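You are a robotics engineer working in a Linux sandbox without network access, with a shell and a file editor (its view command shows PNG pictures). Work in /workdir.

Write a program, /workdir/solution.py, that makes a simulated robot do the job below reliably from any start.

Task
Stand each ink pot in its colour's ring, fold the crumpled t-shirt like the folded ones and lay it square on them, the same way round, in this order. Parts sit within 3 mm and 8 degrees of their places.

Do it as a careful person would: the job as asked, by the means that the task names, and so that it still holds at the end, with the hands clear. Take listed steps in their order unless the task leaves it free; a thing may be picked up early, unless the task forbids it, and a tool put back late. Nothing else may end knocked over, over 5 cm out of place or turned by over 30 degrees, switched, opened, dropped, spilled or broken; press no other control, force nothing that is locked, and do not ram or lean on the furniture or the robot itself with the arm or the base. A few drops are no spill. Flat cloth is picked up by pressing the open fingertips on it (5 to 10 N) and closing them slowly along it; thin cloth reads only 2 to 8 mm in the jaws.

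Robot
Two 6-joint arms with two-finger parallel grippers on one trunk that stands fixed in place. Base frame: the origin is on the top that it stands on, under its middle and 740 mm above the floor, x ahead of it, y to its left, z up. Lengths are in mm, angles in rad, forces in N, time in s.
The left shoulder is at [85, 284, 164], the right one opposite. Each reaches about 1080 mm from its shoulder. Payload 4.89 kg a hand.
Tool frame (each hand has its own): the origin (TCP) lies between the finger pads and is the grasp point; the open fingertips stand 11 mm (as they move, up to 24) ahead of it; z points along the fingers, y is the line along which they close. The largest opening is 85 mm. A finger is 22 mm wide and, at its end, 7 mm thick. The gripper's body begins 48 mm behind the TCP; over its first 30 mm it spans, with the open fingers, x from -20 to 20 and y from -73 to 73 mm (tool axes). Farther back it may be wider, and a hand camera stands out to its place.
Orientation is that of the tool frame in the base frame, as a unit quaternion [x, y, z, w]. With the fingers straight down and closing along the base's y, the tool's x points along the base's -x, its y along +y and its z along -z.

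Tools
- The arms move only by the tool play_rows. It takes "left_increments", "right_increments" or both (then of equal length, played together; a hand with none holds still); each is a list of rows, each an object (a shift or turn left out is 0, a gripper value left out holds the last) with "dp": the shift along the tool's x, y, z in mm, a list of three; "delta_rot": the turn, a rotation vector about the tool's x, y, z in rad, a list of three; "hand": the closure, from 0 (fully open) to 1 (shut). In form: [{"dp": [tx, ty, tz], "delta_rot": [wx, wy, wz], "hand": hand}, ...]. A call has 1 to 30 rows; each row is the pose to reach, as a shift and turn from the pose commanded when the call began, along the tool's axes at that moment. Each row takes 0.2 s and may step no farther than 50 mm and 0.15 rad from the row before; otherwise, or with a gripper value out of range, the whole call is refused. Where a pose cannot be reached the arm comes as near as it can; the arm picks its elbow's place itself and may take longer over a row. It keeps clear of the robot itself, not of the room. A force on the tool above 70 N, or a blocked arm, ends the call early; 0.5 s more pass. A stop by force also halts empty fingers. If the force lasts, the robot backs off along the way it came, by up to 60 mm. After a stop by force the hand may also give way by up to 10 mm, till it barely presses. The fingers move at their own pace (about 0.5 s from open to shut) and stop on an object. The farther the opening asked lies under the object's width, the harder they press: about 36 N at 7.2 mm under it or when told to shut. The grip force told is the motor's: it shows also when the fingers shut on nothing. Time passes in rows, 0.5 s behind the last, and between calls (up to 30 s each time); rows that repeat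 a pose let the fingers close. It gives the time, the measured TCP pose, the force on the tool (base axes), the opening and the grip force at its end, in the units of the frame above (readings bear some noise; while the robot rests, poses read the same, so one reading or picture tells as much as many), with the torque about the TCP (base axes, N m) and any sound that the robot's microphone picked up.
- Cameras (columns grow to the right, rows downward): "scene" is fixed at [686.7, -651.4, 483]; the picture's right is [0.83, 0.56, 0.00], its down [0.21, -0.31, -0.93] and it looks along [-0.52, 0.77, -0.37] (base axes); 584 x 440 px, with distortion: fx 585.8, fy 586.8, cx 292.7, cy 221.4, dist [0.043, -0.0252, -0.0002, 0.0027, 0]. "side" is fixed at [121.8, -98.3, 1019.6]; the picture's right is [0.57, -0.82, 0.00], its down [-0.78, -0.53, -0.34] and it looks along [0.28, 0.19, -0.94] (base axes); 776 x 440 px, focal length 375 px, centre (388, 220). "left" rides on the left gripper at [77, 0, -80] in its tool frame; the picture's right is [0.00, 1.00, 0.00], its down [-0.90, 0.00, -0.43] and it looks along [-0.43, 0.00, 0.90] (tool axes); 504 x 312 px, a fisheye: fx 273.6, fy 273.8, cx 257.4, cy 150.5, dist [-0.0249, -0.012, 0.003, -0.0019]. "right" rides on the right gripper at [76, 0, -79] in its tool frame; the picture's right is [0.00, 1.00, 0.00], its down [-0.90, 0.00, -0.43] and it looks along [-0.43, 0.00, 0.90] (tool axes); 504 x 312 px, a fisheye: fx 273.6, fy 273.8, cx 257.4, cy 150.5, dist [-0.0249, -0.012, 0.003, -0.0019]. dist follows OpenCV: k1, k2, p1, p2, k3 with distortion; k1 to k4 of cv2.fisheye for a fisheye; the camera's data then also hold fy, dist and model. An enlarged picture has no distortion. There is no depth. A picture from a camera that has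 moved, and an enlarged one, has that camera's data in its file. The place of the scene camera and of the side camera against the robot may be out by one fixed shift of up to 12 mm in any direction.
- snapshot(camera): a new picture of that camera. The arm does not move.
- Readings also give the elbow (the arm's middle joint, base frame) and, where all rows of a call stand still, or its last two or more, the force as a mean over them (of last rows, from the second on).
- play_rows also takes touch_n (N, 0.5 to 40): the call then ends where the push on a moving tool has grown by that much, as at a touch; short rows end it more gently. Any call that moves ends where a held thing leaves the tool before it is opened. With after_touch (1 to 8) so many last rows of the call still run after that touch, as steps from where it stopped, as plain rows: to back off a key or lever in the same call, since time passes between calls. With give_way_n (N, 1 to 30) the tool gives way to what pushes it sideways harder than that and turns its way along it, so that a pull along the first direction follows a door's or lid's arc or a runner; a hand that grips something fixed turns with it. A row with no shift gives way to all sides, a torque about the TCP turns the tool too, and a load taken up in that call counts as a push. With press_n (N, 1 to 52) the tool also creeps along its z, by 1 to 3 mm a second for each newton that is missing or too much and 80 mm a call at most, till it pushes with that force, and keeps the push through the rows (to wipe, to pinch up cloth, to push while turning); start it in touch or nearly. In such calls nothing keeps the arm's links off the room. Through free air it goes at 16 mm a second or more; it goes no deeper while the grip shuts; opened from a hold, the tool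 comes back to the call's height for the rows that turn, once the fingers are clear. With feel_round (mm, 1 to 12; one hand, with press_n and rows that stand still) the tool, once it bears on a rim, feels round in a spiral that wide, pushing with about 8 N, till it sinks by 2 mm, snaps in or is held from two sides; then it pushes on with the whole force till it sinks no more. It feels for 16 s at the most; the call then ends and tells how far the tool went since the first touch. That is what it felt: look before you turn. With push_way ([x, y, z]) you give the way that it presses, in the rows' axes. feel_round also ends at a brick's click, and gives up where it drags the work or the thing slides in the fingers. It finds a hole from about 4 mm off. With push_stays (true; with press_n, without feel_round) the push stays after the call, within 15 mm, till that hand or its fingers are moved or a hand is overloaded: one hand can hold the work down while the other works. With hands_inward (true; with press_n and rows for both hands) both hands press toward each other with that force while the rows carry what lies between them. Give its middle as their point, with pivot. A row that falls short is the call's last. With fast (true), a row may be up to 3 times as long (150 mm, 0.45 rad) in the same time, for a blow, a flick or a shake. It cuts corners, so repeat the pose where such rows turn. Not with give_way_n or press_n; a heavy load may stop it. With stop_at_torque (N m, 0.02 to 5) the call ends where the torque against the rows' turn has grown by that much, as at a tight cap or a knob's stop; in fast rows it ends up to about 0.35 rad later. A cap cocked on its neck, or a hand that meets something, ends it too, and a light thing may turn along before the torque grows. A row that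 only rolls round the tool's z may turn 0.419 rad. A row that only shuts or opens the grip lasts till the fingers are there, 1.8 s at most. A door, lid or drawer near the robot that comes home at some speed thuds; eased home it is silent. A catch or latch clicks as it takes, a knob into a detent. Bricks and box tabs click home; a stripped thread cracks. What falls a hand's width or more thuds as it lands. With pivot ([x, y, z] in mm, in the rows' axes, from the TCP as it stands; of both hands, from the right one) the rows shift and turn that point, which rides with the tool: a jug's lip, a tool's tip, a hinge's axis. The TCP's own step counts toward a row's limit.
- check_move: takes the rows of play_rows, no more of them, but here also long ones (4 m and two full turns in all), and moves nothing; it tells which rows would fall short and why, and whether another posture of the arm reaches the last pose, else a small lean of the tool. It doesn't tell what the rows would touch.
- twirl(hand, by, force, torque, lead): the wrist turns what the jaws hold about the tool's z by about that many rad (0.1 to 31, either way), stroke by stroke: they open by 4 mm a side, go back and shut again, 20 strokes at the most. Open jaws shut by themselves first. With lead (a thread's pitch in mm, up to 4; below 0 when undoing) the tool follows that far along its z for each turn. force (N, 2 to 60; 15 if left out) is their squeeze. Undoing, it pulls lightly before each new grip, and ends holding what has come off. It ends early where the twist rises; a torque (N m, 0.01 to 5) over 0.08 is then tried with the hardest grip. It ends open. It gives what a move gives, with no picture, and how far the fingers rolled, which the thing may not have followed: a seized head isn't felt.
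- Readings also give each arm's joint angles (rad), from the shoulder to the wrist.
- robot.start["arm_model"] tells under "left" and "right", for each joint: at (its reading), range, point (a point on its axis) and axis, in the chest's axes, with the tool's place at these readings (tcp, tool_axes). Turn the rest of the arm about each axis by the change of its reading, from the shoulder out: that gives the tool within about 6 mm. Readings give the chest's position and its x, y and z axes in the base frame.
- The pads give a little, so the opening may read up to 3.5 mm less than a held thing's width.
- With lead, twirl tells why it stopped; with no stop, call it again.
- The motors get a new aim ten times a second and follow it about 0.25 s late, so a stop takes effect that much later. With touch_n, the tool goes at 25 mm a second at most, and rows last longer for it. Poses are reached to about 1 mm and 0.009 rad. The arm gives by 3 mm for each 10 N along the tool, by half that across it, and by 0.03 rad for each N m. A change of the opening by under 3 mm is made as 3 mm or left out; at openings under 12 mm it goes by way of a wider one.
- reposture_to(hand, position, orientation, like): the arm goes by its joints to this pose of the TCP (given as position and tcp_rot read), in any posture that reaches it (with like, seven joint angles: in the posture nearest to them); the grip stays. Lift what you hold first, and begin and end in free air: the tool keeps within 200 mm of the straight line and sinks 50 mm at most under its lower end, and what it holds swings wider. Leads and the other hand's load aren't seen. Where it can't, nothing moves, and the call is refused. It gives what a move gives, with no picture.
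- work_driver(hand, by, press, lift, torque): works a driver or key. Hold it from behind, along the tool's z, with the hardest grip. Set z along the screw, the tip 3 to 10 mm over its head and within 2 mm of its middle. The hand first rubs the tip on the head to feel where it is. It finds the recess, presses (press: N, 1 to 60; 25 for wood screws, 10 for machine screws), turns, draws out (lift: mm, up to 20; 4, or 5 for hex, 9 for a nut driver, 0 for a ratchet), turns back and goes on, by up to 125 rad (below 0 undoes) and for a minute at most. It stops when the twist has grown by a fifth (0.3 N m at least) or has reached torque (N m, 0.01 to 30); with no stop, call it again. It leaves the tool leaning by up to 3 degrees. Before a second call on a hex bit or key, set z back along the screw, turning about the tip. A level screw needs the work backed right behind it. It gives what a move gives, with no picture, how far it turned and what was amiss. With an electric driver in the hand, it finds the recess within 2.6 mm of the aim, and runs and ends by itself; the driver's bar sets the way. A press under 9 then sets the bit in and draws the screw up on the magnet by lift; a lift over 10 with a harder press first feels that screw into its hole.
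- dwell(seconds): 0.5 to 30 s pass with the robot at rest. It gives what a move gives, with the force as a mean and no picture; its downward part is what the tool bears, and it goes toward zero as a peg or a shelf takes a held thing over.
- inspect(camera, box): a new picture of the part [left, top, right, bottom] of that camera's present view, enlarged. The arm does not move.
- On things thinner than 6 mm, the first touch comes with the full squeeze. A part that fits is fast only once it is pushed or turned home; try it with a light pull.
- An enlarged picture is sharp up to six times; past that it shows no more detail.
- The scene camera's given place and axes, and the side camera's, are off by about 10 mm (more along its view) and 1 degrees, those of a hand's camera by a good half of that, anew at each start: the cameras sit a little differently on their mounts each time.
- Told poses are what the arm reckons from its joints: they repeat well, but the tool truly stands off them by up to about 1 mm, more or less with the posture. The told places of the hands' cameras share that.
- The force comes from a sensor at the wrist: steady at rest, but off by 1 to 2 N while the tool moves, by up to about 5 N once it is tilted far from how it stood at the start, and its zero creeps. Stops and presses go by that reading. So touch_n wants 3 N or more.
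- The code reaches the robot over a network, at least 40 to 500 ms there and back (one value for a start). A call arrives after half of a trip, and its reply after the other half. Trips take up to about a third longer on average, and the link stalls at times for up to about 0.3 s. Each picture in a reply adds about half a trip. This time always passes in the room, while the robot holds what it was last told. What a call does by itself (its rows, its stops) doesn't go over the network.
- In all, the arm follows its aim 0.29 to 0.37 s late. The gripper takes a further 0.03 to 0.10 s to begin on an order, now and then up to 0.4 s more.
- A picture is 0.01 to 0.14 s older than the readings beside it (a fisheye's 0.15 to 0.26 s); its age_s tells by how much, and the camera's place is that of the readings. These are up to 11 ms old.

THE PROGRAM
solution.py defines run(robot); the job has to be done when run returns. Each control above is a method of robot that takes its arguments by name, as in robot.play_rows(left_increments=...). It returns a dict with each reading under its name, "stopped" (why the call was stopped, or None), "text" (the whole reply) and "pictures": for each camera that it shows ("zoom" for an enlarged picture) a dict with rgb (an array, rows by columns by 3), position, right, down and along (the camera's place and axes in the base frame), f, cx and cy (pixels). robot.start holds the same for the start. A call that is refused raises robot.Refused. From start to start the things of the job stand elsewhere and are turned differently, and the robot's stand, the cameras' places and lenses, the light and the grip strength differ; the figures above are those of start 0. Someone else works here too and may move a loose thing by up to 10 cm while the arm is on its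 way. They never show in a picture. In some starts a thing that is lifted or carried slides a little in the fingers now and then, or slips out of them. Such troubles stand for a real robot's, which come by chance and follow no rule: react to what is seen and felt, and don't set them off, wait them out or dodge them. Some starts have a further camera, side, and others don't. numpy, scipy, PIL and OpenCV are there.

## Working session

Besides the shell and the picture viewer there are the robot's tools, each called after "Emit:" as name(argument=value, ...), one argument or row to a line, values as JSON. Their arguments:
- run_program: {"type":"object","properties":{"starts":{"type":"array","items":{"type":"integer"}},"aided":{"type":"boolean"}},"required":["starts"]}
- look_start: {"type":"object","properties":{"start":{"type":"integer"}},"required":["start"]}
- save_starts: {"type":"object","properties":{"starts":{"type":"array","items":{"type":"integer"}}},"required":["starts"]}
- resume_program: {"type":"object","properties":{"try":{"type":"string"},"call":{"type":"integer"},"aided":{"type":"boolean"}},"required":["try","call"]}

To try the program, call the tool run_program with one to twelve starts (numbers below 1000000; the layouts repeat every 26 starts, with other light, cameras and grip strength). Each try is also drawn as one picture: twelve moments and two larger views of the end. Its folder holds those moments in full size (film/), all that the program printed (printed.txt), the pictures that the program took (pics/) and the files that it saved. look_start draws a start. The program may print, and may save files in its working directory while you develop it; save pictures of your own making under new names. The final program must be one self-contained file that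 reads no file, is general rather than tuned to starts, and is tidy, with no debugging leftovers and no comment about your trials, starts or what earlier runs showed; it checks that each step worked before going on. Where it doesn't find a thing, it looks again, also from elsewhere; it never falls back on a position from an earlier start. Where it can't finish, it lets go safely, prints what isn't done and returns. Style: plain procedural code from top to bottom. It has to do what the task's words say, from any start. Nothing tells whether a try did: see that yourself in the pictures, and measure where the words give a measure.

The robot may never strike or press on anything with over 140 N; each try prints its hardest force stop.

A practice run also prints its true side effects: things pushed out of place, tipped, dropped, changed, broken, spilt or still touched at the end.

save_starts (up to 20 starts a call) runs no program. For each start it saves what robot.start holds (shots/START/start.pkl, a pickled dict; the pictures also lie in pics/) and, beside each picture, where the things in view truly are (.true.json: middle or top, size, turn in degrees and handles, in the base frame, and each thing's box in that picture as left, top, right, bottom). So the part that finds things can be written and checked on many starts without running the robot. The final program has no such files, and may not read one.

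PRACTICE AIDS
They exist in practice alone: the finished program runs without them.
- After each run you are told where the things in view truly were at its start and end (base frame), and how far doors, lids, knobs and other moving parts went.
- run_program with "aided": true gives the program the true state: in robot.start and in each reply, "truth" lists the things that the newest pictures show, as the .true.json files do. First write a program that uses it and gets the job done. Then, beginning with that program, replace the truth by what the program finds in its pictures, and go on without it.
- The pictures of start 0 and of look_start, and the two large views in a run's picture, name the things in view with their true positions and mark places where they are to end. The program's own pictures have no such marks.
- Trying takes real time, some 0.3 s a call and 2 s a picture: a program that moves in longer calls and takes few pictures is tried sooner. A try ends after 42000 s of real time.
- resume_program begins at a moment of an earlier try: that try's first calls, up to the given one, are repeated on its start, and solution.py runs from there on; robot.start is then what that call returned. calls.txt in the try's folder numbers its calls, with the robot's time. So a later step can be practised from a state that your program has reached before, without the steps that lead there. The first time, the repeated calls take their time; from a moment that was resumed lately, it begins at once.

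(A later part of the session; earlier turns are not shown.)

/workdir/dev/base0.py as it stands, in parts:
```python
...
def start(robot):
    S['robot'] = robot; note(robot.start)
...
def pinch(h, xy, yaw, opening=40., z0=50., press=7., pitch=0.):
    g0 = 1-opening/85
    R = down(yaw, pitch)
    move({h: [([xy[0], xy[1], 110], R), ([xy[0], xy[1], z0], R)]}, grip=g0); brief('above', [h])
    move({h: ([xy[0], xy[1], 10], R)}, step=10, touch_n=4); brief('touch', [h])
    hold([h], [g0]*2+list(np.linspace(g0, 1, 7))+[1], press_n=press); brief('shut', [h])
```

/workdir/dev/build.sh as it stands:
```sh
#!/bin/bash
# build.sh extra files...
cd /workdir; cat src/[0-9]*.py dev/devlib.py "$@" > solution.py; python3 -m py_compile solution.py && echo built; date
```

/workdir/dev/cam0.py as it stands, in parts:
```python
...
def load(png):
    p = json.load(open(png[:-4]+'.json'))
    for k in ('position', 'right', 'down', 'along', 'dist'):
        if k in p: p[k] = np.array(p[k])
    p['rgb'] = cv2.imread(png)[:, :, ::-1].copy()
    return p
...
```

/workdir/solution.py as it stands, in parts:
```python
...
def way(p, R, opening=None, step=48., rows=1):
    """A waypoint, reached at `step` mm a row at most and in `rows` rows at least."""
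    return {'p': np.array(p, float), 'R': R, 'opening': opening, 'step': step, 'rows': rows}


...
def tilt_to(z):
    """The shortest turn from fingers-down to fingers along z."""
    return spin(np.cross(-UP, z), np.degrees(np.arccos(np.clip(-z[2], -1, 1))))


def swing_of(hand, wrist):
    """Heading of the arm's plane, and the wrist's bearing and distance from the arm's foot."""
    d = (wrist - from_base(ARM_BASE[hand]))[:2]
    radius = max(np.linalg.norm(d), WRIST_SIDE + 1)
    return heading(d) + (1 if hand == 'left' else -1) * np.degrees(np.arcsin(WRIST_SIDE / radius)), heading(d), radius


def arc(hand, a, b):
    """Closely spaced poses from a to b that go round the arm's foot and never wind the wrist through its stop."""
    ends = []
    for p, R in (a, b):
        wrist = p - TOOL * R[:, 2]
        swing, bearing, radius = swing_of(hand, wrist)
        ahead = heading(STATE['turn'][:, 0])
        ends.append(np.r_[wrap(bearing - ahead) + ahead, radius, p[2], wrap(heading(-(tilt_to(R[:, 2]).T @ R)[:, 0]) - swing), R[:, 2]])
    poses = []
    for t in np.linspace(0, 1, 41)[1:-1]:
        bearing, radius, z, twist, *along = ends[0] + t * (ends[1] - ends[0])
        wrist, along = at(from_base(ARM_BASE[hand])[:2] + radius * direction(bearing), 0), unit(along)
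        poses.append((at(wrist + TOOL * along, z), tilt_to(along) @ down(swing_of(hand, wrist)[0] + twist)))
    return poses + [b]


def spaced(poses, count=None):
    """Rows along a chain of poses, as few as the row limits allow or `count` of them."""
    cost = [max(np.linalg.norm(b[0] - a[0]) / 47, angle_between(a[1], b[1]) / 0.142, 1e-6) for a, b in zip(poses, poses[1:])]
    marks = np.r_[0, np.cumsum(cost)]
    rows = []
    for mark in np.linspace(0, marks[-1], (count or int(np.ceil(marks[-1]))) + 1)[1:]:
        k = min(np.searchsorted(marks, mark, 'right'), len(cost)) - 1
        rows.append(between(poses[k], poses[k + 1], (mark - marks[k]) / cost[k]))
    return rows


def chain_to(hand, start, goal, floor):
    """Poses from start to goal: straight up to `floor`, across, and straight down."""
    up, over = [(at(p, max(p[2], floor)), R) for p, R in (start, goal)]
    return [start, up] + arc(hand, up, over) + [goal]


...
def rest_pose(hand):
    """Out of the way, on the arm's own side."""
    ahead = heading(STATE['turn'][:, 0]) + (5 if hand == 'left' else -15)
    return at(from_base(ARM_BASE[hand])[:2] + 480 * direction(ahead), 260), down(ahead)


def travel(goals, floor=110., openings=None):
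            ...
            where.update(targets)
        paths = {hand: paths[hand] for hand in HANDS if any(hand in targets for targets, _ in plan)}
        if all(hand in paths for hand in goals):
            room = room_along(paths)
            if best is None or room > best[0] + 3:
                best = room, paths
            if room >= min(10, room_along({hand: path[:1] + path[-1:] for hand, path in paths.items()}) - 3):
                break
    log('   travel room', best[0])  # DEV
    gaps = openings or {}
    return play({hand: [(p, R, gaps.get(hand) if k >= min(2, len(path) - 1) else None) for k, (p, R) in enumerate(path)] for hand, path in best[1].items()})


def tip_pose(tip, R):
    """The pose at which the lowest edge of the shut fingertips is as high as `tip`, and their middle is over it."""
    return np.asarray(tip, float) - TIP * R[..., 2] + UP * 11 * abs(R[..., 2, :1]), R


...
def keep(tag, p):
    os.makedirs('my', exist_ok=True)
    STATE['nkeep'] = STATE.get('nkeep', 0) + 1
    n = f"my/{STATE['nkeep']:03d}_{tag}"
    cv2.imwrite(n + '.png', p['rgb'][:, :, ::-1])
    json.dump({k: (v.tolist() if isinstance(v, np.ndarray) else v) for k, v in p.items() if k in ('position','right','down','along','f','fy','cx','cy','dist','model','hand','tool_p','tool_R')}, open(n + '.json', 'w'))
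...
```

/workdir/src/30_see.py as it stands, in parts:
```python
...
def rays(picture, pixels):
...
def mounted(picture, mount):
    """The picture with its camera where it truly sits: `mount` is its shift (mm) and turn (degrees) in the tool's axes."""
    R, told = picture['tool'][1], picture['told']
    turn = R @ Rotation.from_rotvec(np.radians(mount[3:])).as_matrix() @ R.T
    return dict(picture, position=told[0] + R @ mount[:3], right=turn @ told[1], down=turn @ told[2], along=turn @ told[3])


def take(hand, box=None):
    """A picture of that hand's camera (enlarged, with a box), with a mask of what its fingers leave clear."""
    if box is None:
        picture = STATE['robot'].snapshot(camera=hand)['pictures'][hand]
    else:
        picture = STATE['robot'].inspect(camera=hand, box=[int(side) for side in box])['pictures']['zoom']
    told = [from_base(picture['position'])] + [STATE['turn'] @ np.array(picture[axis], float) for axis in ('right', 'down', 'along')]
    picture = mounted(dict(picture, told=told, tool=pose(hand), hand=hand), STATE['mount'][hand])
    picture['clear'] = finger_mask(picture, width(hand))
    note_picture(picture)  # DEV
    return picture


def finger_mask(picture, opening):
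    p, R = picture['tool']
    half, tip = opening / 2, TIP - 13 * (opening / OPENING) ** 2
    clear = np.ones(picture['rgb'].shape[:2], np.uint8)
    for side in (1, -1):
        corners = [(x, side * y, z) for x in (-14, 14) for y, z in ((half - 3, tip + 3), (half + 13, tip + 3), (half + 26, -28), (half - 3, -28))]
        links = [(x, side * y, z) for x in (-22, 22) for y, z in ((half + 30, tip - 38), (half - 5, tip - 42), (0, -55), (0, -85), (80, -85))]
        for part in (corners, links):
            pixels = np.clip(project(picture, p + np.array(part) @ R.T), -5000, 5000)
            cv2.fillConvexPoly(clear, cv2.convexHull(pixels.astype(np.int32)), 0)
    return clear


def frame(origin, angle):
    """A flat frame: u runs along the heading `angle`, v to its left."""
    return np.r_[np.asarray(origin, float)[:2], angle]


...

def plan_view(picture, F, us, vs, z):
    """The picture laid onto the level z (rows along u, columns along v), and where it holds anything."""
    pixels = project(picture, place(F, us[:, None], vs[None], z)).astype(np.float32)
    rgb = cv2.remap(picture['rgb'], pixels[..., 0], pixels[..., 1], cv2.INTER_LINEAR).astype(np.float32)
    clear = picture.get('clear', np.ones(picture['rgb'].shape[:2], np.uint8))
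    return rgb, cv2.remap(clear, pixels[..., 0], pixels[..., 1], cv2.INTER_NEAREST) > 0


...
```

View /workdir/view/a.png

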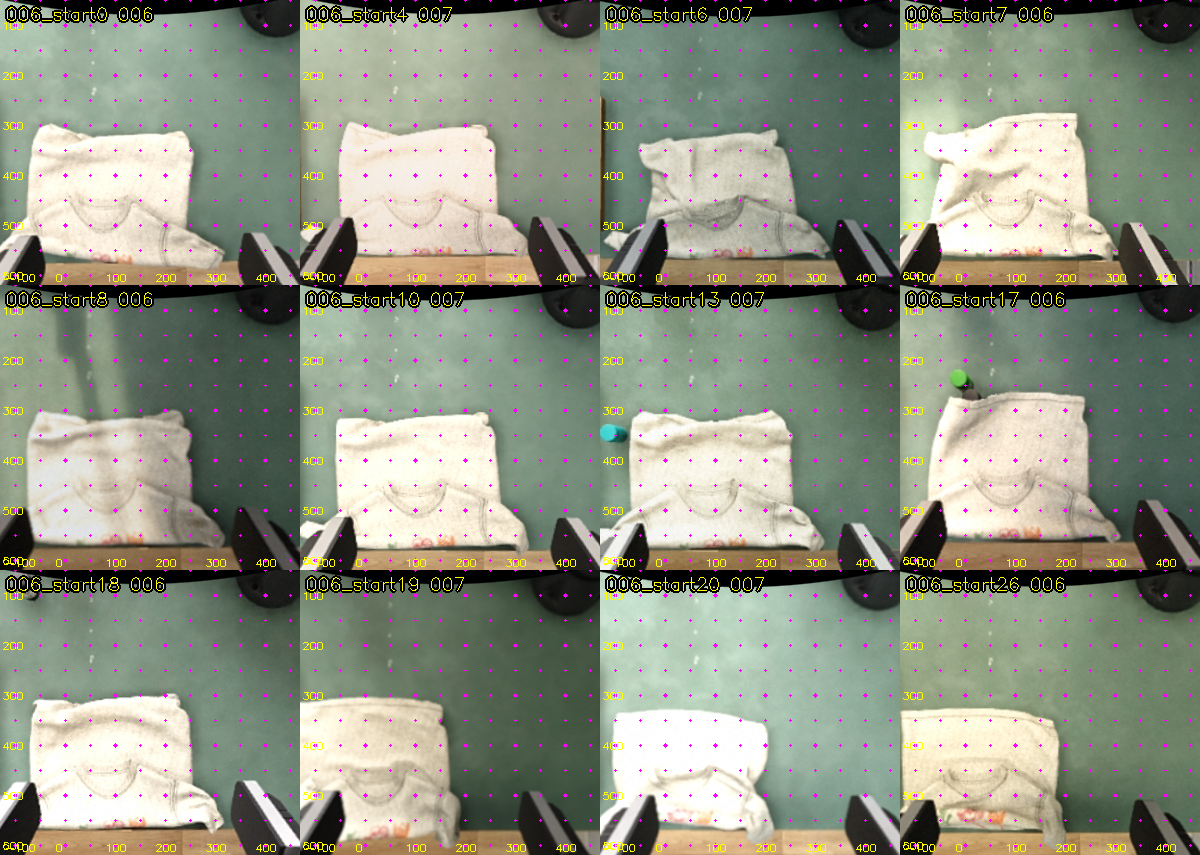

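```bash
cd /workdir; cp -r src src_old; cp dev/devlib.py dev/devlib_old.py; cp dev/fake.py dev/fake_old.py
cat > src/10_motion.py <<'EOF'

# ---------------------------------------------------------------- poses and motion

HANDS = ('left', 'right')
UP = np.array([0., 0., 1.])
OPENING = 85.                        # mm between the pads when fully open
TIP = 24.                            # shut fingertips stand this far ahead of the TCP
STATE = {}                           # the robot, its last readings, and what has been found out about the room


class GiveUp(Exception):
    """The job cannot go on."""


def unit(v):
    v = np.asarray(v, float)
    return v / max(np.linalg.norm(v), 1e-9)


def distance(a, b):
    """Distance as seen from above."""
    return float(np.hypot(a[0] - b[0], a[1] - b[1]))


def heading(v):
    return np.degrees(np.arctan2(v[1], v[0]))


def direction(degrees):
    return np.stack([np.cos(np.radians(degrees)), np.sin(np.radians(degrees))], -1)


def wrap(degrees):
    return (degrees + 180) % 360 - 180


def at(xy, z):
    return np.array([xy[0], xy[1], z], float)


def frame(origin, angle):
    """A flat frame: u runs along the heading `angle`, v to its left."""
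    return np.r_[np.asarray(origin, float)[:2], angle]


def place(F, u, v, z=0.):
    u, v, z = np.broadcast_arrays(u, v, z)
    c, s = direction(F[2])
    return np.stack([F[0] + c * u - s * v, F[1] + s * u + c * v, z], -1).astype(float)


def local(F, points):
    c, s = direction(F[2])
    return (np.asarray(points, float)[..., :2] - F[:2]) @ np.array([[c, -s], [s, c]])


def spin(axis, degrees):
    return Rotation.from_rotvec(np.radians(degrees) * unit(axis)).as_matrix()


def down(yaw, pitch=0., roll=0.):
    """Fingers down, the camera on the side opposite to `yaw`; pitch swings the fingers toward `yaw`, roll to its left."""
    return spin(UP, yaw) @ spin([0, 1, 0], -pitch) @ spin([1, 0, 0], roll) @ np.diag([-1., 1., -1.])


def angle_between(R1, R2):
    return float(np.arccos(np.clip((np.trace(R1.T @ R2) - 1) / 2, -1, 1)))


def between(a, b, t):
    turn = Rotation.from_matrix(a[1].T @ b[1]).as_rotvec()
    return a[0] + t * (b[0] - a[0]), a[1] @ Rotation.from_rotvec(t * turn).as_matrix()


def raised(pose_, height):
    return pose_[0] + height * UP, pose_[1]


def pose(hand):
    reading = STATE['reading']
    return np.array(reading[hand + '_position'], float), Rotation.from_quat(reading[hand + '_tcp_rot']).as_matrix()


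def width(hand):
    return STATE['reading'][hand + '_width']


def play(paths, openings=None, **options):
    """Play rows (hand -> poses), with the jaws going to `openings` (hand -> mm, or a list with one entry a row).
    Returns why the hands did not get to the last row, or None."""
    count = len(next(iter(paths.values())))
    for first in range(0, count, 30):
        arguments = {}
        for hand, path in paths.items():
            p0, R0 = pose(hand)
            gaps = (openings or {}).get(hand)
            rows = []
            for (p, R), gap in list(zip(path, gaps if isinstance(gaps, list) else [gaps] * count))[first:first + 30]:
                rows.append({'dp': (R0.T @ (p - p0)).tolist(), 'delta_rot': Rotation.from_matrix(R0.T @ R).as_rotvec().tolist()})
                if gap is not None:
                    rows[-1]['hand'] = float(np.clip(1 - gap / OPENING, 0, 1))
            arguments[hand + '_increments'] = rows
        STATE['reading'] = STATE['robot'].play_rows(**arguments, **options)
        log_call(paths, first, options)  # DEV
        if STATE['reading']['stopped']:
            return STATE['reading']['stopped']
        ends = [(pose(hand), path[:first + 30][-1]) for hand, path in paths.items()]
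        if 'press_n' not in options and any(np.linalg.norm(a[0] - b[0]) > 10 or angle_between(a[1], b[1]) > 0.08 for a, b in ends):
            return 'the arm fell short'
    return None


def rows_through(routes, starts, step=48., turn=0.145):
    """Rows through waypoints (hand -> equally many poses), the hands in time with each other. step: mm a row, or one value a waypoint."""
    paths, now = {hand: [] for hand in routes}, dict(starts)
    for k, length in enumerate(np.broadcast_to(step, len(next(iter(routes.values()))))):
        count = int(np.ceil(max(max(np.linalg.norm(route[k][0] - now[hand][0]) / length, angle_between(now[hand][1], route[k][1]) / turn, 1)
                                for hand, route in routes.items())))
        for hand, route in routes.items():
            paths[hand] += [between(now[hand], route[k], (i + 1) / count) for i in range(count)]
            now[hand] = route[k]
    return paths


def move(routes, step=48., openings=None, **options):
    starts = {hand: pose(hand) for hand in routes}
    return play(rows_through(routes, starts, step, 0.43 if options.get('fast') else 0.145), openings, **options)


def jaws(hands, opening):
    return move({hand: [pose(hand)] for hand in hands}, openings={hand: opening for hand in hands})
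EOF
cat > src/20_arm.py <<'EOF'


# ---------------------------------------------------------------- the arms' shape, and room for it

FOOT = {'left': np.array([60., 420., 164.]), 'right': np.array([60., -420., 164.])}     # where an arm's first two axes meet
UPPER_ARM, FOREARM, WRIST_SIDE, WRIST, TOOL = 425., 392., 133.5, 100., 242.
HAND_BALLS = np.array([[0, 0, -195, 46], [0, 0, -150, 40], [0, 0, -110, 36], [0, 25, -65, 29], [0, -25, -65, 29],
                       [83, 0, -92, 20], [-55, 0, -115, 20], [0, 0, -15, 20]], float)      # x, y, z, radius in tool axes
TRUNK_BALLS = np.array([[0, 0, 25, 55], [0, 0, 75, 48], [25, 0, 118, 40], [-80, 0, 118, 40]]
                       + [[-15 - 0.17 * (z - 130), 0, z, 32] for z in range(150, 900, 50)], float)
ARM_RADII = np.r_[76, 68, 72, 72, 62, 62, [52] * 4, [46] * 4, [50] * 3, 52, HAND_BALLS[:, 3]]


def arm_balls(hand, p, R):
    """Balls (x, y, z, radius) that cover the arm with its tool at each of these poses, and the room left in its joints (mm)."""
    p, R = np.reshape(p, (-1, 3)), np.reshape(R, (-1, 3, 3))
    base = FOOT[hand] + 0 * p
    side = -1. if hand == 'left' else 1.
    wrist = p - TOOL * R[:, :, 2]
    x, y, _ = (wrist - base).T
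    radius = np.hypot(x, y)
    swing = np.arctan2(y, x) - side * np.arcsin(WRIST_SIDE / np.maximum(radius, WRIST_SIDE + 1))
    out = np.c_[np.cos(swing), np.sin(swing), 0 * swing]
    across = side * np.cross(UP, out)
    link = side * np.cross(R[:, :, 2], across)
    bend = np.linalg.norm(link, axis=1)
    link /= np.maximum(bend, 1e-6)[:, None]
    forearm_end = wrist - WRIST_SIDE * across - WRIST * link
    h, v = ((forearm_end - base) * out).sum(1), (forearm_end - base)[:, 2]
    span = np.hypot(h, v)
    lift = np.arctan2(v, h) + np.arccos(np.clip((UPPER_ARM ** 2 + span ** 2 - FOREARM ** 2) / (2 * UPPER_ARM * span), -1, 1))
    upper = UPPER_ARM * (np.cos(lift)[:, None] * out + np.sin(lift)[:, None] * UP)
    roll = np.arctan2((R[:, :, 1] * link).sum(1), -(R[:, :, 0] * link).sum(1))
    room = np.min([3 * (UPPER_ARM + FOREARM - 2 - span), span - 150, radius - WRIST_SIDE - 40,
                   300 * (2.95 - abs(roll)), 300 * (bend - 0.3)], axis=0)
    elbow, shoulder = base + upper, base + 138 * across
    centres = [base - 100 * UP, base, shoulder, elbow + 140 * across, elbow + 65 * across, elbow]
    centres += [shoulder + t * upper for t in (0.2, 0.4, 0.6, 0.8)]
    centres += [elbow + t * (forearm_end - elbow) for t in (0.2, 0.4, 0.6, 0.8)]
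    centres += [forearm_end + t * across for t in (-10, 65, WRIST_SIDE)] + [wrist]
    centres += [p + R @ ball[:3] for ball in HAND_BALLS]
    return np.dstack([np.stack(centres, 1), np.tile(ARM_RADII, (len(p), 1))]), room


def gap_between(a, b):
    """Least gap between two sets of balls, over any leading axes."""
    a, b = a.astype(np.float32), b.astype(np.float32)
    square = (a[..., :3] ** 2).sum(-1)[..., :, None] + (b[..., :3] ** 2).sum(-1)[..., None, :] - 2 * a[..., :3] @ np.swapaxes(b[..., :3], -1, -2)
    return (np.sqrt(np.maximum(square, 0)) - a[..., :, None, 3] - b[..., None, :, 3]).min((-1, -2))


def outside(points, F, half):
    """How far points lie outside the rectangle with these half sides, as seen from above."""
    return np.linalg.norm(np.maximum(abs(local(F, points)) - half, 0), axis=-1)


def arm_room(hand, p, R):
    """The arm's balls at each pose, and its least room there: in its joints, to the table, walls, trunk, itself and what stands about."""
    balls, room = arm_balls(hand, p, R)
    moving = balls[:, 2:]
    rooms = [room, (moving[:, :-1, 2] - moving[:, :-1, 3]).min(1) + 5, gap_between(balls[:, 15:], balls[:, [0, 1, 2, 6, 7, 8, 9]]),
             gap_between(moving, TRUNK_BALLS)]
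    rooms += [(limit - moving[..., :2] @ normal - moving[..., 3]).min(1) for normal, limit in STATE['walls']]
    rooms += [(np.hypot(outside(moving, F, half), np.maximum(moving[..., 2] - top, 0)) - moving[..., 3]).min(1) + 5 for F, half, top in STATE['blocks']]
    return balls, np.min(rooms, axis=0)


def clearance(hand, *poses):
    return float(arm_room(hand, [p for p, _ in poses], [R for _, R in poses])[1].min())


def room_along(paths):
    """Least room while the hands play these rows together; a hand without rows stands still."""
    arms = {hand: arm_room(hand, *zip(*paths.get(hand, [pose(hand)]))) for hand in HANDS}
    return float(min(gap_between(arms['left'][0], arms['right'][0]).min(), *(arms[hand][1].min() for hand in paths)))


def other_hand(hand):
    return 'right' if hand == 'left' else 'left'


def outward(hand, p):
    """Heading from the arm's foot to p."""
    return heading(np.asarray(p)[:2] - FOOT[hand][:2])
EOF
cat > src/25_plan.py <<'EOF'


# ---------------------------------------------------------------- paths that leave room

ROOM = 24.                           # mm of clearance that counts as ample
TIGHT = 4.                           # and the least that will do


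def tilt_to(z):
    """The shortest turn from fingers-down to fingers along z."""
    return spin(np.cross(-UP, z), np.degrees(np.arccos(np.clip(-z[2], -1, 1))))


def swing_of(hand, wrist):
    """Heading of the arm's plane, and the wrist's bearing and distance from the arm's foot."""
    bearing, radius = outward(hand, wrist), max(distance(wrist, FOOT[hand]), WRIST_SIDE + 1)
    return bearing + (1 if hand == 'left' else -1) * np.degrees(np.arcsin(WRIST_SIDE / radius)), bearing, radius


def arc(hand, a, b):
    """Closely spaced poses from a to b that go round the arm's foot and never wind the wrist through its stop."""
    ends = []
    for p, R in (a, b):
        swing, bearing, radius = swing_of(hand, p - TOOL * R[:, 2])
        ends.append(np.r_[bearing, radius, p[2], wrap(heading(-(tilt_to(R[:, 2]).T @ R)[:, 0]) - swing), R[:, 2]])
    poses = []
    for t in np.linspace(0, 1, 17)[1:-1]:
        bearing, radius, z, twist, *along = ends[0] + t * (ends[1] - ends[0])
        wrist, along = at(FOOT[hand][:2] + radius * direction(bearing), 0), unit(along)
        poses.append((at(wrist + TOOL * along, z), tilt_to(along) @ down(swing_of(hand, wrist)[0] + twist)))
    return poses + [b]


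def spaced(poses, count=None):
    """Rows along a chain of poses, as few as the row limits allow or `count` of them."""
    cost = [max(np.linalg.norm(b[0] - a[0]) / 47, angle_between(a[1], b[1]) / 0.14, 1e-6) for a, b in zip(poses, poses[1:])]
    marks = np.r_[0, np.cumsum(cost)]
    rows = []
    for mark in np.linspace(0, marks[-1], (count or int(np.ceil(marks[-1]))) + 1)[1:]:
        k = min(np.searchsorted(marks, mark, 'right'), len(cost)) - 1
        rows.append(between(poses[k], poses[k + 1], (mark - marks[k]) / cost[k]))
    return rows


def chain_to(hand, start, goal, floor):
    """Poses from start to goal: straight up to `floor`, across, and straight down."""
    up, over = [(at(p, max(p[2], floor)), R) for p, R in (start, goal)]
    return [start, up] + arc(hand, up, over) + [goal]


def rest_pose(hand):
    """Out of the way, on the arm's own side."""
    for bearing in (15, 5, -5, -15) if hand == 'left' else (-25, -15, -5, 5):
        rest = at(FOOT[hand][:2] + 480 * direction(bearing), 240), down(bearing)
        if clearance(hand, rest) > 2 * ROOM:
            break
    return rest


def orders_of_travel(goals, floor):
    """Ways to reach the goals, the plainest first. Each is a list of stages: the goals of that stage, and the height to keep."""
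    for height in (floor, floor + 120):
        yield [(goals, height)]
        for first in HANDS if len(goals) == 2 else ():
            yield [({hand: goals[hand]}, height) for hand in (first, other_hand(first))]
    for height in (floor, floor + 150):
        for first in HANDS:
            second = other_hand(first)
            yield [({hand: goal}, height) for hand, goal in ((first, rest_pose(first)), (second, goals.get(second)), (first, goals.get(first))) if goal]
        yield [({hand: rest_pose(hand) for hand in HANDS}, height), (goals, height)]


def plan_travel(goals, floor, wanted):
    best = -1e9, None
    for stages in orders_of_travel(goals, floor):
        where, paths = {hand: pose(hand) for hand in HANDS}, {hand: [] for hand in HANDS}
        for targets, height in stages:
            chains = {hand: chain_to(hand, where[hand], goal, height) for hand, goal in targets.items()}
            count = max(len(spaced(chain)) for chain in chains.values())
            for hand in HANDS:
                paths[hand] += spaced(chains[hand], count) if hand in chains else [where[hand]] * count
            where.update(targets)
        paths = {hand: paths[hand] for hand in HANDS if any(hand in targets for targets, _ in stages)}
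        room = room_along(paths)
        if room > best[0] + 3:
            best = room, paths
        if room >= min(wanted, room_along({hand: path[:1] + path[-1:] for hand, path in paths.items()}) - 3):
            break
    log('   travel room', best[0])  # DEV
    return best[1]


def travel(goals, floor=120., openings=None):
    """Bring the hands to their goals (hand -> pose) through free air. Returns None, or why the call was stopped."""
    for attempt in range(3):
        paths = plan_travel(goals, floor + 40 * attempt, ROOM * (1 + attempt))
        count = len(next(iter(paths.values())))
        late = {hand: [None] * min(2, count - 1) + [gap] * count for hand, gap in (openings or {}).items()}
        why = play(paths, late)
        if why is None or STATE['reading']['stopped']:
            return why
        if attempt == 1:
            play(plan_travel({hand: rest_pose(hand) for hand in HANDS}, floor, ROOM))
    raise GiveUp('the arms cannot get where they have to')


def travel_alone(hand, goal, floor=120., opening=None):
    """One hand goes to its goal while the other makes way."""
    return travel({hand: goal, other_hand(hand): rest_pose(other_hand(hand))}, floor, None if opening is None else {hand: opening})


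def tip_pose(tip, R):
    """The pose at which the lowest edge of the shut fingertips is as high as `tip`, and their middle is over it."""
    return np.asarray(tip, float) - TIP * R[..., 2] + UP * 11 * abs(R[..., 2, :1]), R


TILTS = np.array([(pitch, roll) for roll in (0, 15, -15, 30, -30, 45, -45) for pitch in (0, 10, -10, 20, -20, 32, -32, 45, -45, 58, -58)])
TILTED = np.array([down(0, *tilt) for tilt in TILTS])


def crowding(room):
    return np.maximum(ROOM - room, 0) ** 2 / 4


def leanings(hand, track, turn, keep):
    """For each waypoint the likeliest tilts of this hand: their costs, numbers, positions, rotations and arm balls."""
    frames = []
    for n, (x, y, z, closing) in enumerate(track):
        # On the table both fingertips must touch, and near it an opening finger must not dig in.
        count = 11 if n == 0 else 55 if n == len(track) - 1 or z < 20 else len(TILTS)
        p, R = tip_pose([x, y, z], spin(UP, closing + turn) @ TILTED[:count])
        balls, room = arm_room(hand, p, R)
        cost = np.hypot(*TILTS[:count].T) ** 2 / (50 if n == 0 else 150 if n == len(track) - 1 else 600) + crowding(room)
        best = np.argsort(cost)[:keep]
        if room.max() < -15:
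            return None
        frames.append((cost[best], best, p[best], R[best], balls[best]))
    return frames


def lean_together(first, second):
    """The smoothest run of tilts for both hands that keeps the arms apart: its cost, and each hand's poses."""
    totals = []
    for n, (a, b) in enumerate(zip(first, second)):
        total = a[0][:, None] + b[0][None] + crowding(gap_between(a[4][:, None, 2:], b[4][None, :, 2:]))
        if n:
            total = total + ((totals[-1][:, None] + change(first, n)[:, :, None]).min(0)[:, :, None] + change(second, n)).min(1)
        totals.append(total)
    picks = [np.unravel_index(totals[-1].argmin(), totals[-1].shape)]
    for n in range(len(totals) - 1, 0, -1):
        before = totals[n - 1] + change(first, n)[:, picks[0][0], None] + change(second, n)[None, :, picks[0][1]]
        picks.insert(0, np.unravel_index(before.argmin(), before.shape))
    return totals[-1].min(), [[(f[2][pick[k]], f[3][pick[k]]) for f, pick in zip(frames, picks)] for k, frames in enumerate((first, second))]


def change(frames, n):
    """Cost of going from each tilt at the waypoint before n to each tilt at n."""
    length = np.linalg.norm(frames[n][2].mean(0) - frames[n - 1][2].mean(0))
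    return ((TILTS[frames[n - 1][1]][:, None] - TILTS[frames[n][1]][None]) ** 2).sum(2) / (30 + length)


def plan_grips(tracks, keep=24, limit=1e9):
    """Which hand follows which of two tracks, and how it leans on the way. A track's waypoints are x, y, z of the fingertips and the
    heading along which the fingers close; the first is where they pinch. Returns a cost and hand -> poses, or None."""
    best = limit, None
    for hands in (HANDS, HANDS[::-1]):
        options = []
        for hand, track in zip(hands, tracks):
            options.append([frames for frames in (leanings(hand, track, turn, keep) for turn in (90, -90)) if frames] if all(options) else [])
        for first in options[0]:
            for second in options[1]:
                if sum(f[0][0] for f in first + second) < best[0]:
                    cost, poses = lean_together(first, second)
                    if cost < best[0]:
                        best = cost, dict(zip(hands, poses))
    return best
EOF
python3 - <<'EOF'
s=open('/workdir/src/30_see.py').read()
a=s.index('def take('); b=s.index('def finger_mask')
s=s[:a]+'''def take(hand, box=None):
    """A picture of that hand's camera (enlarged, with a box), with a mask of what the robot leaves clear in it."""
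    robot = STATE['robot']
    reply = robot.snapshot(camera=hand) if box is None else robot.inspect(camera=hand, box=box)
    STATE['reading'] = {**STATE['reading'], **reply}
    picture = reply['pictures'][hand if box is None else 'zoom']
    told = [np.array(picture[key], float) for key in ('position', 'right', 'down', 'along')]
    picture = mounted(dict(picture, told=told, tool=pose(hand), hand=hand), STATE['mount'][hand])
    picture['clear'] = finger_mask(picture, width(hand)) & arm_mask(picture)
    note_picture(picture, reply)  # DEV
    return picture


def arm_mask(picture):
    height, breadth = picture['rgb'].shape[:2]
    d = rays(picture, np.dstack(np.meshgrid(np.arange(1, breadth, 3), np.arange(1, height, 3))))
    balls = np.vstack([TRUNK_BALLS] + [arm_balls(hand, *pose(hand))[0][0, :14 if hand == picture['hand'] else None] for hand in HANDS])
    toward = balls[:, :3] - picture['position']
    hidden = (d @ toward.T > np.sqrt(np.maximum((toward ** 2).sum(1) - (balls[:, 3] + 15) ** 2, 0))).any(2)
    return cv2.resize((~hidden).astype(np.uint8), (breadth, height), interpolation=cv2.INTER_NEAREST)


'''+s[b:]
a=s.index('def frame('); b=s.index('def plan_view')
s=s[:a]+'''def eye_pose(eye, yaw, tilt=0.):
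    """The pose that puts the hand's camera at `eye`, looking down, or by `tilt` toward `yaw`."""
    R = down(yaw, tilt - 25.5)
    return np.array(eye, float) - R @ [77., 0., -80.], R


'''+s[b:]
s=s.replace("    clear = picture.get('clear', np.ones(picture['rgb'].shape[:2], np.uint8))\n    return rgb, cv2.remap(clear,","    return rgb, cv2.remap(picture['clear'],")
open('/workdir/src/30_see.py','w').write('\n'+s)
EOF
cat > dev/devlib.py <<'EOF'

import os, time, pickle, json, threading
START = int(os.getcwd().split('start')[-1].split('_')[0]) if 'start' in os.getcwd() else 0
T0 = time.time()
def fmt(x):
    if isinstance(x, dict): return {k: fmt(v) for k, v in x.items()}
    if isinstance(x, (list, tuple)): return [fmt(v) for v in x]
    return np.round(np.asarray(x, float), 1).tolist() if isinstance(x, (np.ndarray, np.floating, float)) else x
def log(*a):
    with open('log.txt', 'a') as f: print(*[fmt(x) for x in a], file=f)
def _bark():
    log('WATCHDOG'); os._exit(3)
_dog = threading.Timer(float(os.environ.get('DOG', 4500)), _bark); _dog.daemon = True; _dog.start()
def log_call(paths, first, options):
    r = STATE['reading']; STATE['ncall'] = STATE.get('ncall', 0) + 1
    err = {h: np.linalg.norm(pose(h)[0]-paths[h][:first+30][-1][0]) for h in paths}
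    log(f"  #{STATE['ncall']} t={r['time_s']} real={time.time()-T0:.0f} rows={len(next(iter(paths.values())))}", options or '',
        *[f"{h[0]}:{np.round(pose(h)[0]).astype(int).tolist()} e={err[h]:.0f} F={np.round(r[h+'_force'],1).tolist()} w={width(h)}" for h in paths], (r['stopped'] or '')[:80], r.get('sound') or '')
    if max(err.values()) > 10 and not options.get('press_n') and not options.get('touch_n'):
        log('  TEXT', r['text'][:200].replace('\n', ' | '), '...', r['text'][-400:].replace('\n', ' | '))
        pickle.dump((paths, {k: v for k, v in r.items() if k != 'pictures'}), open(f"short{STATE['ncall']}.pkl", 'wb'))
def note_truth(r):
    for t in r.get('truth') or []: STATE.setdefault('truth', {})[t['name']] = t
def note_picture(p, reply):
    STATE['ncall'] = STATE.get('ncall', 0) + 1; note_truth(reply)
    os.makedirs('my', exist_ok=True); STATE['nkeep'] = STATE.get('nkeep', 0) + 1
    n = f"my/{STATE['nkeep']:03d}_{STATE.get('tag', 'pic')}"
    cv2.imwrite(n + '.png', p['rgb'][:, :, ::-1])
    pickle.dump((p, {k: v for k, v in STATE['reading'].items() if k not in ('pictures', 'arm_model')}, dict(STATE.get('truth', {}))), open(n + '.pkl', 'wb'))
    log('  pic', n, 'call', STATE['ncall'])
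def tag(t): STATE['tag'] = t
def true_shirt(tag=''):
    t = STATE.get('truth', {}).get('crumpled cream t-shirt')
    if t: log(tag, 'TRUTH', {k: np.round(v).astype(int).tolist() if isinstance(v, list) else v for k, v in t.items() if k not in ('name', 'box', 'corners')})
def true_at(name):
    t = STATE.get('truth', {}).get(name)
    return None if t is None else np.array(t['centre'])
def dev_scene(t='mid', cam='scene'):
    r = STATE['robot'].snapshot(camera=cam); note_truth(r); STATE['ncall'] += 1
    os.makedirs('my', exist_ok=True); STATE['nkeep'] = STATE.get('nkeep', 0) + 1
    cv2.imwrite(f"my/{STATE['nkeep']:03d}_{t}.png", r['pictures'][cam]['rgb'][:, :, ::-1])
RACK_AT = {0:(377,-175,0),1:(285,-36,45),2:(532,211,45),3:(327,-325,0),5:(327,-225,0),9:(214,-107,45),11:(532,211,45),12:(567,246,45),14:(567,246,45),15:(532,211,45),16:(567,246,45),21:(532,211,45),22:(277,-175,0),23:(377,-275,0),24:(327,-225,0),25:(327,-225,0)}
def table_frame(s=None):
    x, y, a = RACK_AT.get((START if s is None else s) % 26, RACK_AT[0])
    return frame(place(frame((x, y), -a), -377, 175), -a)
def true_room(s=None):
    T = table_frame(s); U, V = direction(T[2]), direction(T[2] + 90)
    STATE['walls'] = [(np.array([-1., 0]), 230.), (-U, -U @ place(T, -235, 0)[:2]), (V, V @ place(T, 0, 825)[:2])]
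    return T
def variant():
    for f in ([] if 'V' in os.environ else sorted(os.listdir('/workdir/queue'))):
        try: os.rename('/workdir/queue/' + f, 'variant_' + f)
        except OSError: continue
        log('VARIANT', f, time.strftime('%H:%M:%S')); return f
    return os.environ.get('V', 'A')
EOF
cat > dev/g1.py <<'EOF'
def run(robot):
    STATE.update(robot=robot, reading=robot.start, walls=[], blocks=[], mount={h: np.zeros(6) for h in HANDS}); note_truth(robot.start)
    T = true_room()
    try:
        travel({'left': eye_pose([470, 430, 590], 10), 'right': eye_pose([430, -220, 590], 0)}); tag('survey')
        for h in HANDS: take(h)
        rack = place(T, 377, -175)
        if T[2]:
            travel({'left': eye_pose([650, 520, 480], 25, 25), 'right': eye_pose([520, 0, 520], 20)})
            for h in HANDS: take(h)
        for h in ('right', 'left'):
            a = outward(h, rack); tag('rack' + h[0])
            for turn, z in ((0, 330), (80, 140), (-80, 140)):
                goal = eye_pose(at(rack[:2] - 20 * direction(a + turn), z + 80), a + turn, 18)
                log('room', clearance(h, goal)); travel_alone(h, goal); take(h)
        tag('heap'); c = true_at('crumpled cream t-shirt'); a = outward('left', c)
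        if c is not None and distance(c, FOOT['left']) < 520:
            travel_alone('left', eye_pose(at(c[:2] + 70 * direction(a), 430), a)); take('left', [130, 10, 380, 250])
        tag('pile'); c = place(T, 362, 615); a = outward('left', c); r = distance(c, FOOT['left'])
        back = max(r - 560, 0)
        travel_alone('left', eye_pose(at(c[:2] - back * direction(a), 400), a, np.degrees(np.arctan2(back, 360)))); take('left', [150, 30, 360, 240])
    except GiveUp as e: log('GAVE UP', str(e))
EOF
cat > dev/fake.py <<'EOF'
"""Kinematic stand-in for the robot: checks row limits and reports low clearances; pictures are the start's."""
import pickle, json, sys, os, numpy as np, copy
from scipy.spatial.transform import Rotation
class Refused(Exception): pass
class Fake:
    Refused = Refused
    def __init__(s, n, M):
        s.M = M; s.start = pickle.load(open(f'/workdir/shots/{n%26}/start.pkl', 'rb')); T = {}
        for c in s.start['pictures']:
            for t in json.load(open(f'/workdir/shots/{n%26}/pics/000_{c}.true.json'))['things']: T[t['name']] = t
        s.start['truth'] = list(T.values()); s.r = {k: v for k, v in s.start.items() if k != 'pictures'}; s.worst = 1e9
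    def play_rows(s, left_increments=None, right_increments=None, **o):
        M = s.M; r = dict(s.r); lim = 3 if o.get('fast') else 1; P = {}
        for h, rows in (('left', left_increments), ('right', right_increments)):
            if not rows: continue
            p0, R0 = np.array(r[h+'_position']), Rotation.from_quat(r[h+'_tcp_rot']).as_matrix(); P[h] = [(p0, R0)]
            assert len(rows) <= 30
            for w in rows:
                p, R = p0 + R0 @ w['dp'], R0 @ Rotation.from_rotvec(w['delta_rot']).as_matrix()
                assert np.linalg.norm(p - P[h][-1][0]) <= 50*lim and M['angle_between'](R, P[h][-1][1]) <= .15*lim, 'step'
                P[h].append((p, R))
                if 'hand' in w: r[h+'_width'] = max(4., 85*(1-w['hand']))
            r[h+'_position'] = p.tolist(); r[h+'_tcp_rot'] = Rotation.from_matrix(R).as_quat().tolist()
        n = max(map(len, P.values())); room = M['room_along']({h: P[h][1:] for h in P})
        if room < 12: print('   LOW', M['START'], 'call', M['STATE'].get('ncall', 0)+1, round(room), M['STATE'].get('tag'))
        r['time_s'] = round(r['time_s'] + .2*(n-1) + .7, 1); s.r = r
        return r
    def snapshot(s, camera): return {'pictures': {camera: s.start['pictures'][camera]}}
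    def inspect(s, camera, box): return {'pictures': {'zoom': s.start['pictures'][camera]}}
if __name__ == '__main__':
    for n in map(int, sys.argv[1:]):
        d = f'/tmp/fake_start{n}'; os.system(f'rm -rf {d}; mkdir -p {d}'); os.chdir(d)
        M = {}; exec(compile(open('/workdir/solution.py').read(), 'solution.py', 'exec'), M); f = Fake(n, M)
        M['run'](f); print(n, 'time', f.r['time_s'])
EOF
dev/build.sh dev/g1.py; time timeout 500 python3 dev/fake.py 0 3 5 22 23 9 1 2 12; grep -h "^room\|GAVE" /tmp/fake_start*/log.txt | tr '\n' ' '
```

```text
built
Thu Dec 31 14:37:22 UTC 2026
0 time 30.1
   LOW 3 call 10 -143 rackl
   LOW 3 call 12 -99 rackl
   LOW 3 call 14 -10 rackl
   LOW 3 call 16 8 heap
3 time 31.5
5 time 30.1
22 time 30.7
   LOW 23 call 10 -70 rackl
   LOW 23 call 12 -25 rackl
23 time 30.9
   LOW 9 call 4 -40 survey
   LOW 9 call 17 5 rackl
   LOW 9 call 19 11 heap
9 time 32.2
   LOW 1 call 4 -40 survey
1 time 29.5
   LOW 2 call 4 -40 survey
   LOW 2 call 7 -134 rackr
   LOW 2 call 9 -90 rackr
2 time 29.7
   LOW 12 call 4 -40 survey
   LOW 12 call 7 -266 rackr
   LOW 12 call 9 -223 rackr
12 time 30.1
room 97.0 room 97.0 room 97.0 room 97.0 room 97.0 room 97.0 room 97.0 room 97.0 room 97.0 room 45.1 room 68.7 room 28.8 room -265.9 room 97.0 room 97.0 room 97.0 room 97.0 room 97.0 room -134.2 room 97.0 room 97.0 room 97.0 room 97.0 room 97.0 room 54.4 room 42.7 room 70.3 room 97.0 room 97.0 room 93.1 room 97.0 room 97.0 room 97.0 room -70.0 room 97.0 room 73.7 room 67.5 room 29.0 room 62.5 room -143.3 room 97.0 room 45.1 room 76.0 room 58.7 room 97.0 room 92.6 room 97.0 room 85.3 room 57.6 room 54.1 room 67.6 room 19.5 room 40.7 room 4.9 
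real	0m3.302s
user	0m3.017s
sys	0m0.305s
```

```bash
cd /workdir; python3 - <<'EOF'
s=open('/workdir/src/30_see.py').read()
a=s.index('def eye_pose('); b=s.index('def plan_view')
s=s[:a]+'''def viewpoint(hand, target, yaw, height, lead=0.):
    """A pose whose camera sees `target` from this far, from as straight above as the arm allows, and what it costs.
    The picture's lower edge is toward `yaw`; the target shows `lead` degrees above its middle."""
    slants = np.array([0, 10, -10, 20, -20, 30, 40, 50, 60])
    sights = np.array([at(np.sin(slant) * direction(outward(hand, target)), -np.cos(slant)) for slant in np.radians(slants)])
    R = np.array([tilt_to(sight) for sight in sights]) @ down(yaw, lead - 25.5)
    p = at(target, 0) - height * sights - R @ [77., 0., -80.]
    cost = abs(slants) + crowding(arm_room(hand, p, R)[1] - 10)
    return cost.min(), (p[cost.argmin()], R[cost.argmin()])


'''+s[b:]
open('/workdir/src/30_see.py','w').write(s)
EOF
cat > dev/g1.py <<'EOF'
def run(robot):
    STATE.update(robot=robot, reading=robot.start, walls=[], blocks=[], mount={h: np.zeros(6) for h in HANDS}); note_truth(robot.start)
    T = true_room()
    def view(h, *a):
        c, goal = viewpoint(h, *a); log('room', c); return goal
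    try:
        travel({'left': view('left', (450, 430), 10, 590, 3), 'right': view('right', (430, -220), 0, 590, 0)}); tag('survey')
        for h in HANDS: take(h)
        rack = place(T, 377, -175)
        if T[2]:
            travel({'left': view('left', (850, 580), 15, 590, 0), 'right': view('right', (580, 80), 40, 590, 0)})
            for h in HANDS: take(h)
        for h in ('right', 'left'):
            a = outward(h, rack); tag('rack' + h[0])
            for turn, z in ((0, 400), (80, 220), (-80, 220)):
                travel_alone(h, view(h, rack, a + turn, z, 12)); take(h)
        tag('heap'); c = true_at('crumpled cream t-shirt'); a = outward('left', c)
        travel_alone('left', view('left', c, a, 430, 8)); take('left', [130, 10, 380, 250])
        tag('pile'); c = place(T, 362, 615); a = outward('left', c)
        travel_alone('left', view('left', c, a, 400, 5)); take('left', [150, 30, 360, 240])
    except GiveUp as e: log('GAVE UP', str(e))
EOF
dev/build.sh dev/g1.py; time timeout 500 python3 dev/fake.py 0 3 5 22 23 9 1 2 12; for s in 0 3 5 22 23 9 1 2 12; do grep -h "^room\|GAVE" /tmp/fake_start$s/log.txt | tr '\n' ' ' | sed 's/room//g'; echo; done
```

```text
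built
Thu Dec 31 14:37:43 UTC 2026
0 time 30.3
   LOW 3 call 14 -42 rackl
   LOW 3 call 16 -12 heap
3 time 31.3
   LOW 5 call 14 -10 rackl
5 time 29.9
   LOW 22 call 14 -13 rackl
22 time 30.9
23 time 30.9
   LOW 9 call 17 1 rackl
   LOW 9 call 19 4 heap
9 time 32.8
1 time 31.8
2 time 31.8
12 time 32.0
 0.0  0.0  0.0  0.0  0.0  0.0  0.0  0.0  0.0  0.0 
 0.0  0.0  0.0  0.0  0.0  10.0  0.0  4.7  0.0  0.0 
 0.0  0.0  0.0  0.0  0.0  10.0  0.0  0.0  0.0  0.0 
 0.0  0.0  0.0  0.0  0.0  0.0  0.0  0.0  0.0  0.0 
 0.0  0.0  0.0  0.0  0.0  10.0  0.0  0.0  0.0  0.0 
 0.0  0.0  23.2  20.0  0.0  0.0  0.0  42.7  0.0  318.8  0.0  10.0 
 0.0  0.0  23.2  20.0  0.0  0.0  0.0  0.0  0.0  50.6  0.0  20.0 
 0.0  0.0  23.2  20.0  10.0  0.0  0.0  0.0  0.0  0.0  10.0  40.0 
 0.0  0.0  23.2  20.0  20.0  0.0  0.0  0.0  0.0  0.0  20.0  50.0 
real	0m3.679s
user	0m3.421s
sys	0m0.285s
```

```bash
cd /workdir; python3 - <<'EOF'
s=open('/workdir/src/25_plan.py').read()
a=s.index('def rest_pose('); b=s.index('def orders_of_travel')
s=s[:a]+'''def rest_pose(hand):
    """Out of the way, on the arm's own side."""
    rests = [(at(FOOT[hand][:2] + 480 * direction(bearing), 260), down(bearing)) for bearing in np.arange(40, -40, -10) * (1 if hand == 'left' else -1)]
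    return rests[np.argmax(np.minimum(arm_room(hand, *zip(*rests))[1], 2 * ROOM))]


def room_alone(hand, p, R):
    """The arm's least room at each pose while the other arm rests."""
    balls, room = arm_room(hand, p, R)
    return np.minimum(room, gap_between(balls, arm_balls(other_hand(hand), *rest_pose(other_hand(hand)))[0]))


'''+s[b:]
open('/workdir/src/25_plan.py','w').write(s)
s=open('/workdir/src/30_see.py').read()
s=s.replace("crowding(arm_room(hand, p, R)[1] - 10)","crowding(room_alone(hand, p, R) - 10)")
open('/workdir/src/30_see.py','w').write(s)
EOF
sed -i "s/for turn, z in ((0, 400), (80, 220), (-80, 220)):/for turn, z in ((0, 400), (70, 220), (-70, 220)):/; s/c, goal = viewpoint(h, \*a); log('room', c); return goal/c, goal = viewpoint(h, *a); log('room', c); return goal if c < 100 else pose(h)/" dev/g1.py
dev/build.sh dev/g1.py; time timeout 500 python3 dev/fake.py 0 3 5 22 23 9 1 2 12; for s in 0 3 5 22 23 9 1 2 12; do grep -h "^room\|GAVE" /tmp/fake_start$s/log.txt | tr '\n' ' ' | sed 's/room//g'; echo; done
```

```text
built
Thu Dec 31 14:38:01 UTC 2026
0 time 28.9
3 time 24.7
5 time 28.3
22 time 29.3
23 time 28.9
9 time 26.4
1 time 30.4
2 time 30.6
12 time 31.0
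 0.0  0.0  0.0  0.0  0.0  0.0  0.0  0.0  0.0  0.0 
 0.0  0.0  0.0  0.0  0.0  20.0  0.0  115.6  0.0  0.0 
 0.0  0.0  0.0  0.0  0.0  10.0  0.0  30.0  0.0  0.0 
 0.0  0.0  0.0  0.0  0.0  0.0  0.0  10.0  0.0  0.0 
 0.0  0.0  0.0  0.0  0.0  10.0  0.0  40.0  0.0  0.0 
 0.0  0.0  23.2  20.0  0.0  0.0  0.0  42.7  0.0  277.3  0.0  10.0 
 0.0  0.0  23.2  20.0  0.0  0.0  0.0  0.0  0.0  43.5  0.0  20.0 
 0.0  0.0  23.2  20.0  10.0  0.0  0.0  0.0  0.0  0.0  10.0  40.0 
 0.0  0.0  23.2  20.0  20.0  0.0  0.0  0.0  0.0  0.0  20.0  50.0 
real	0m3.775s
user	0m3.608s
sys	0m0.259s
```

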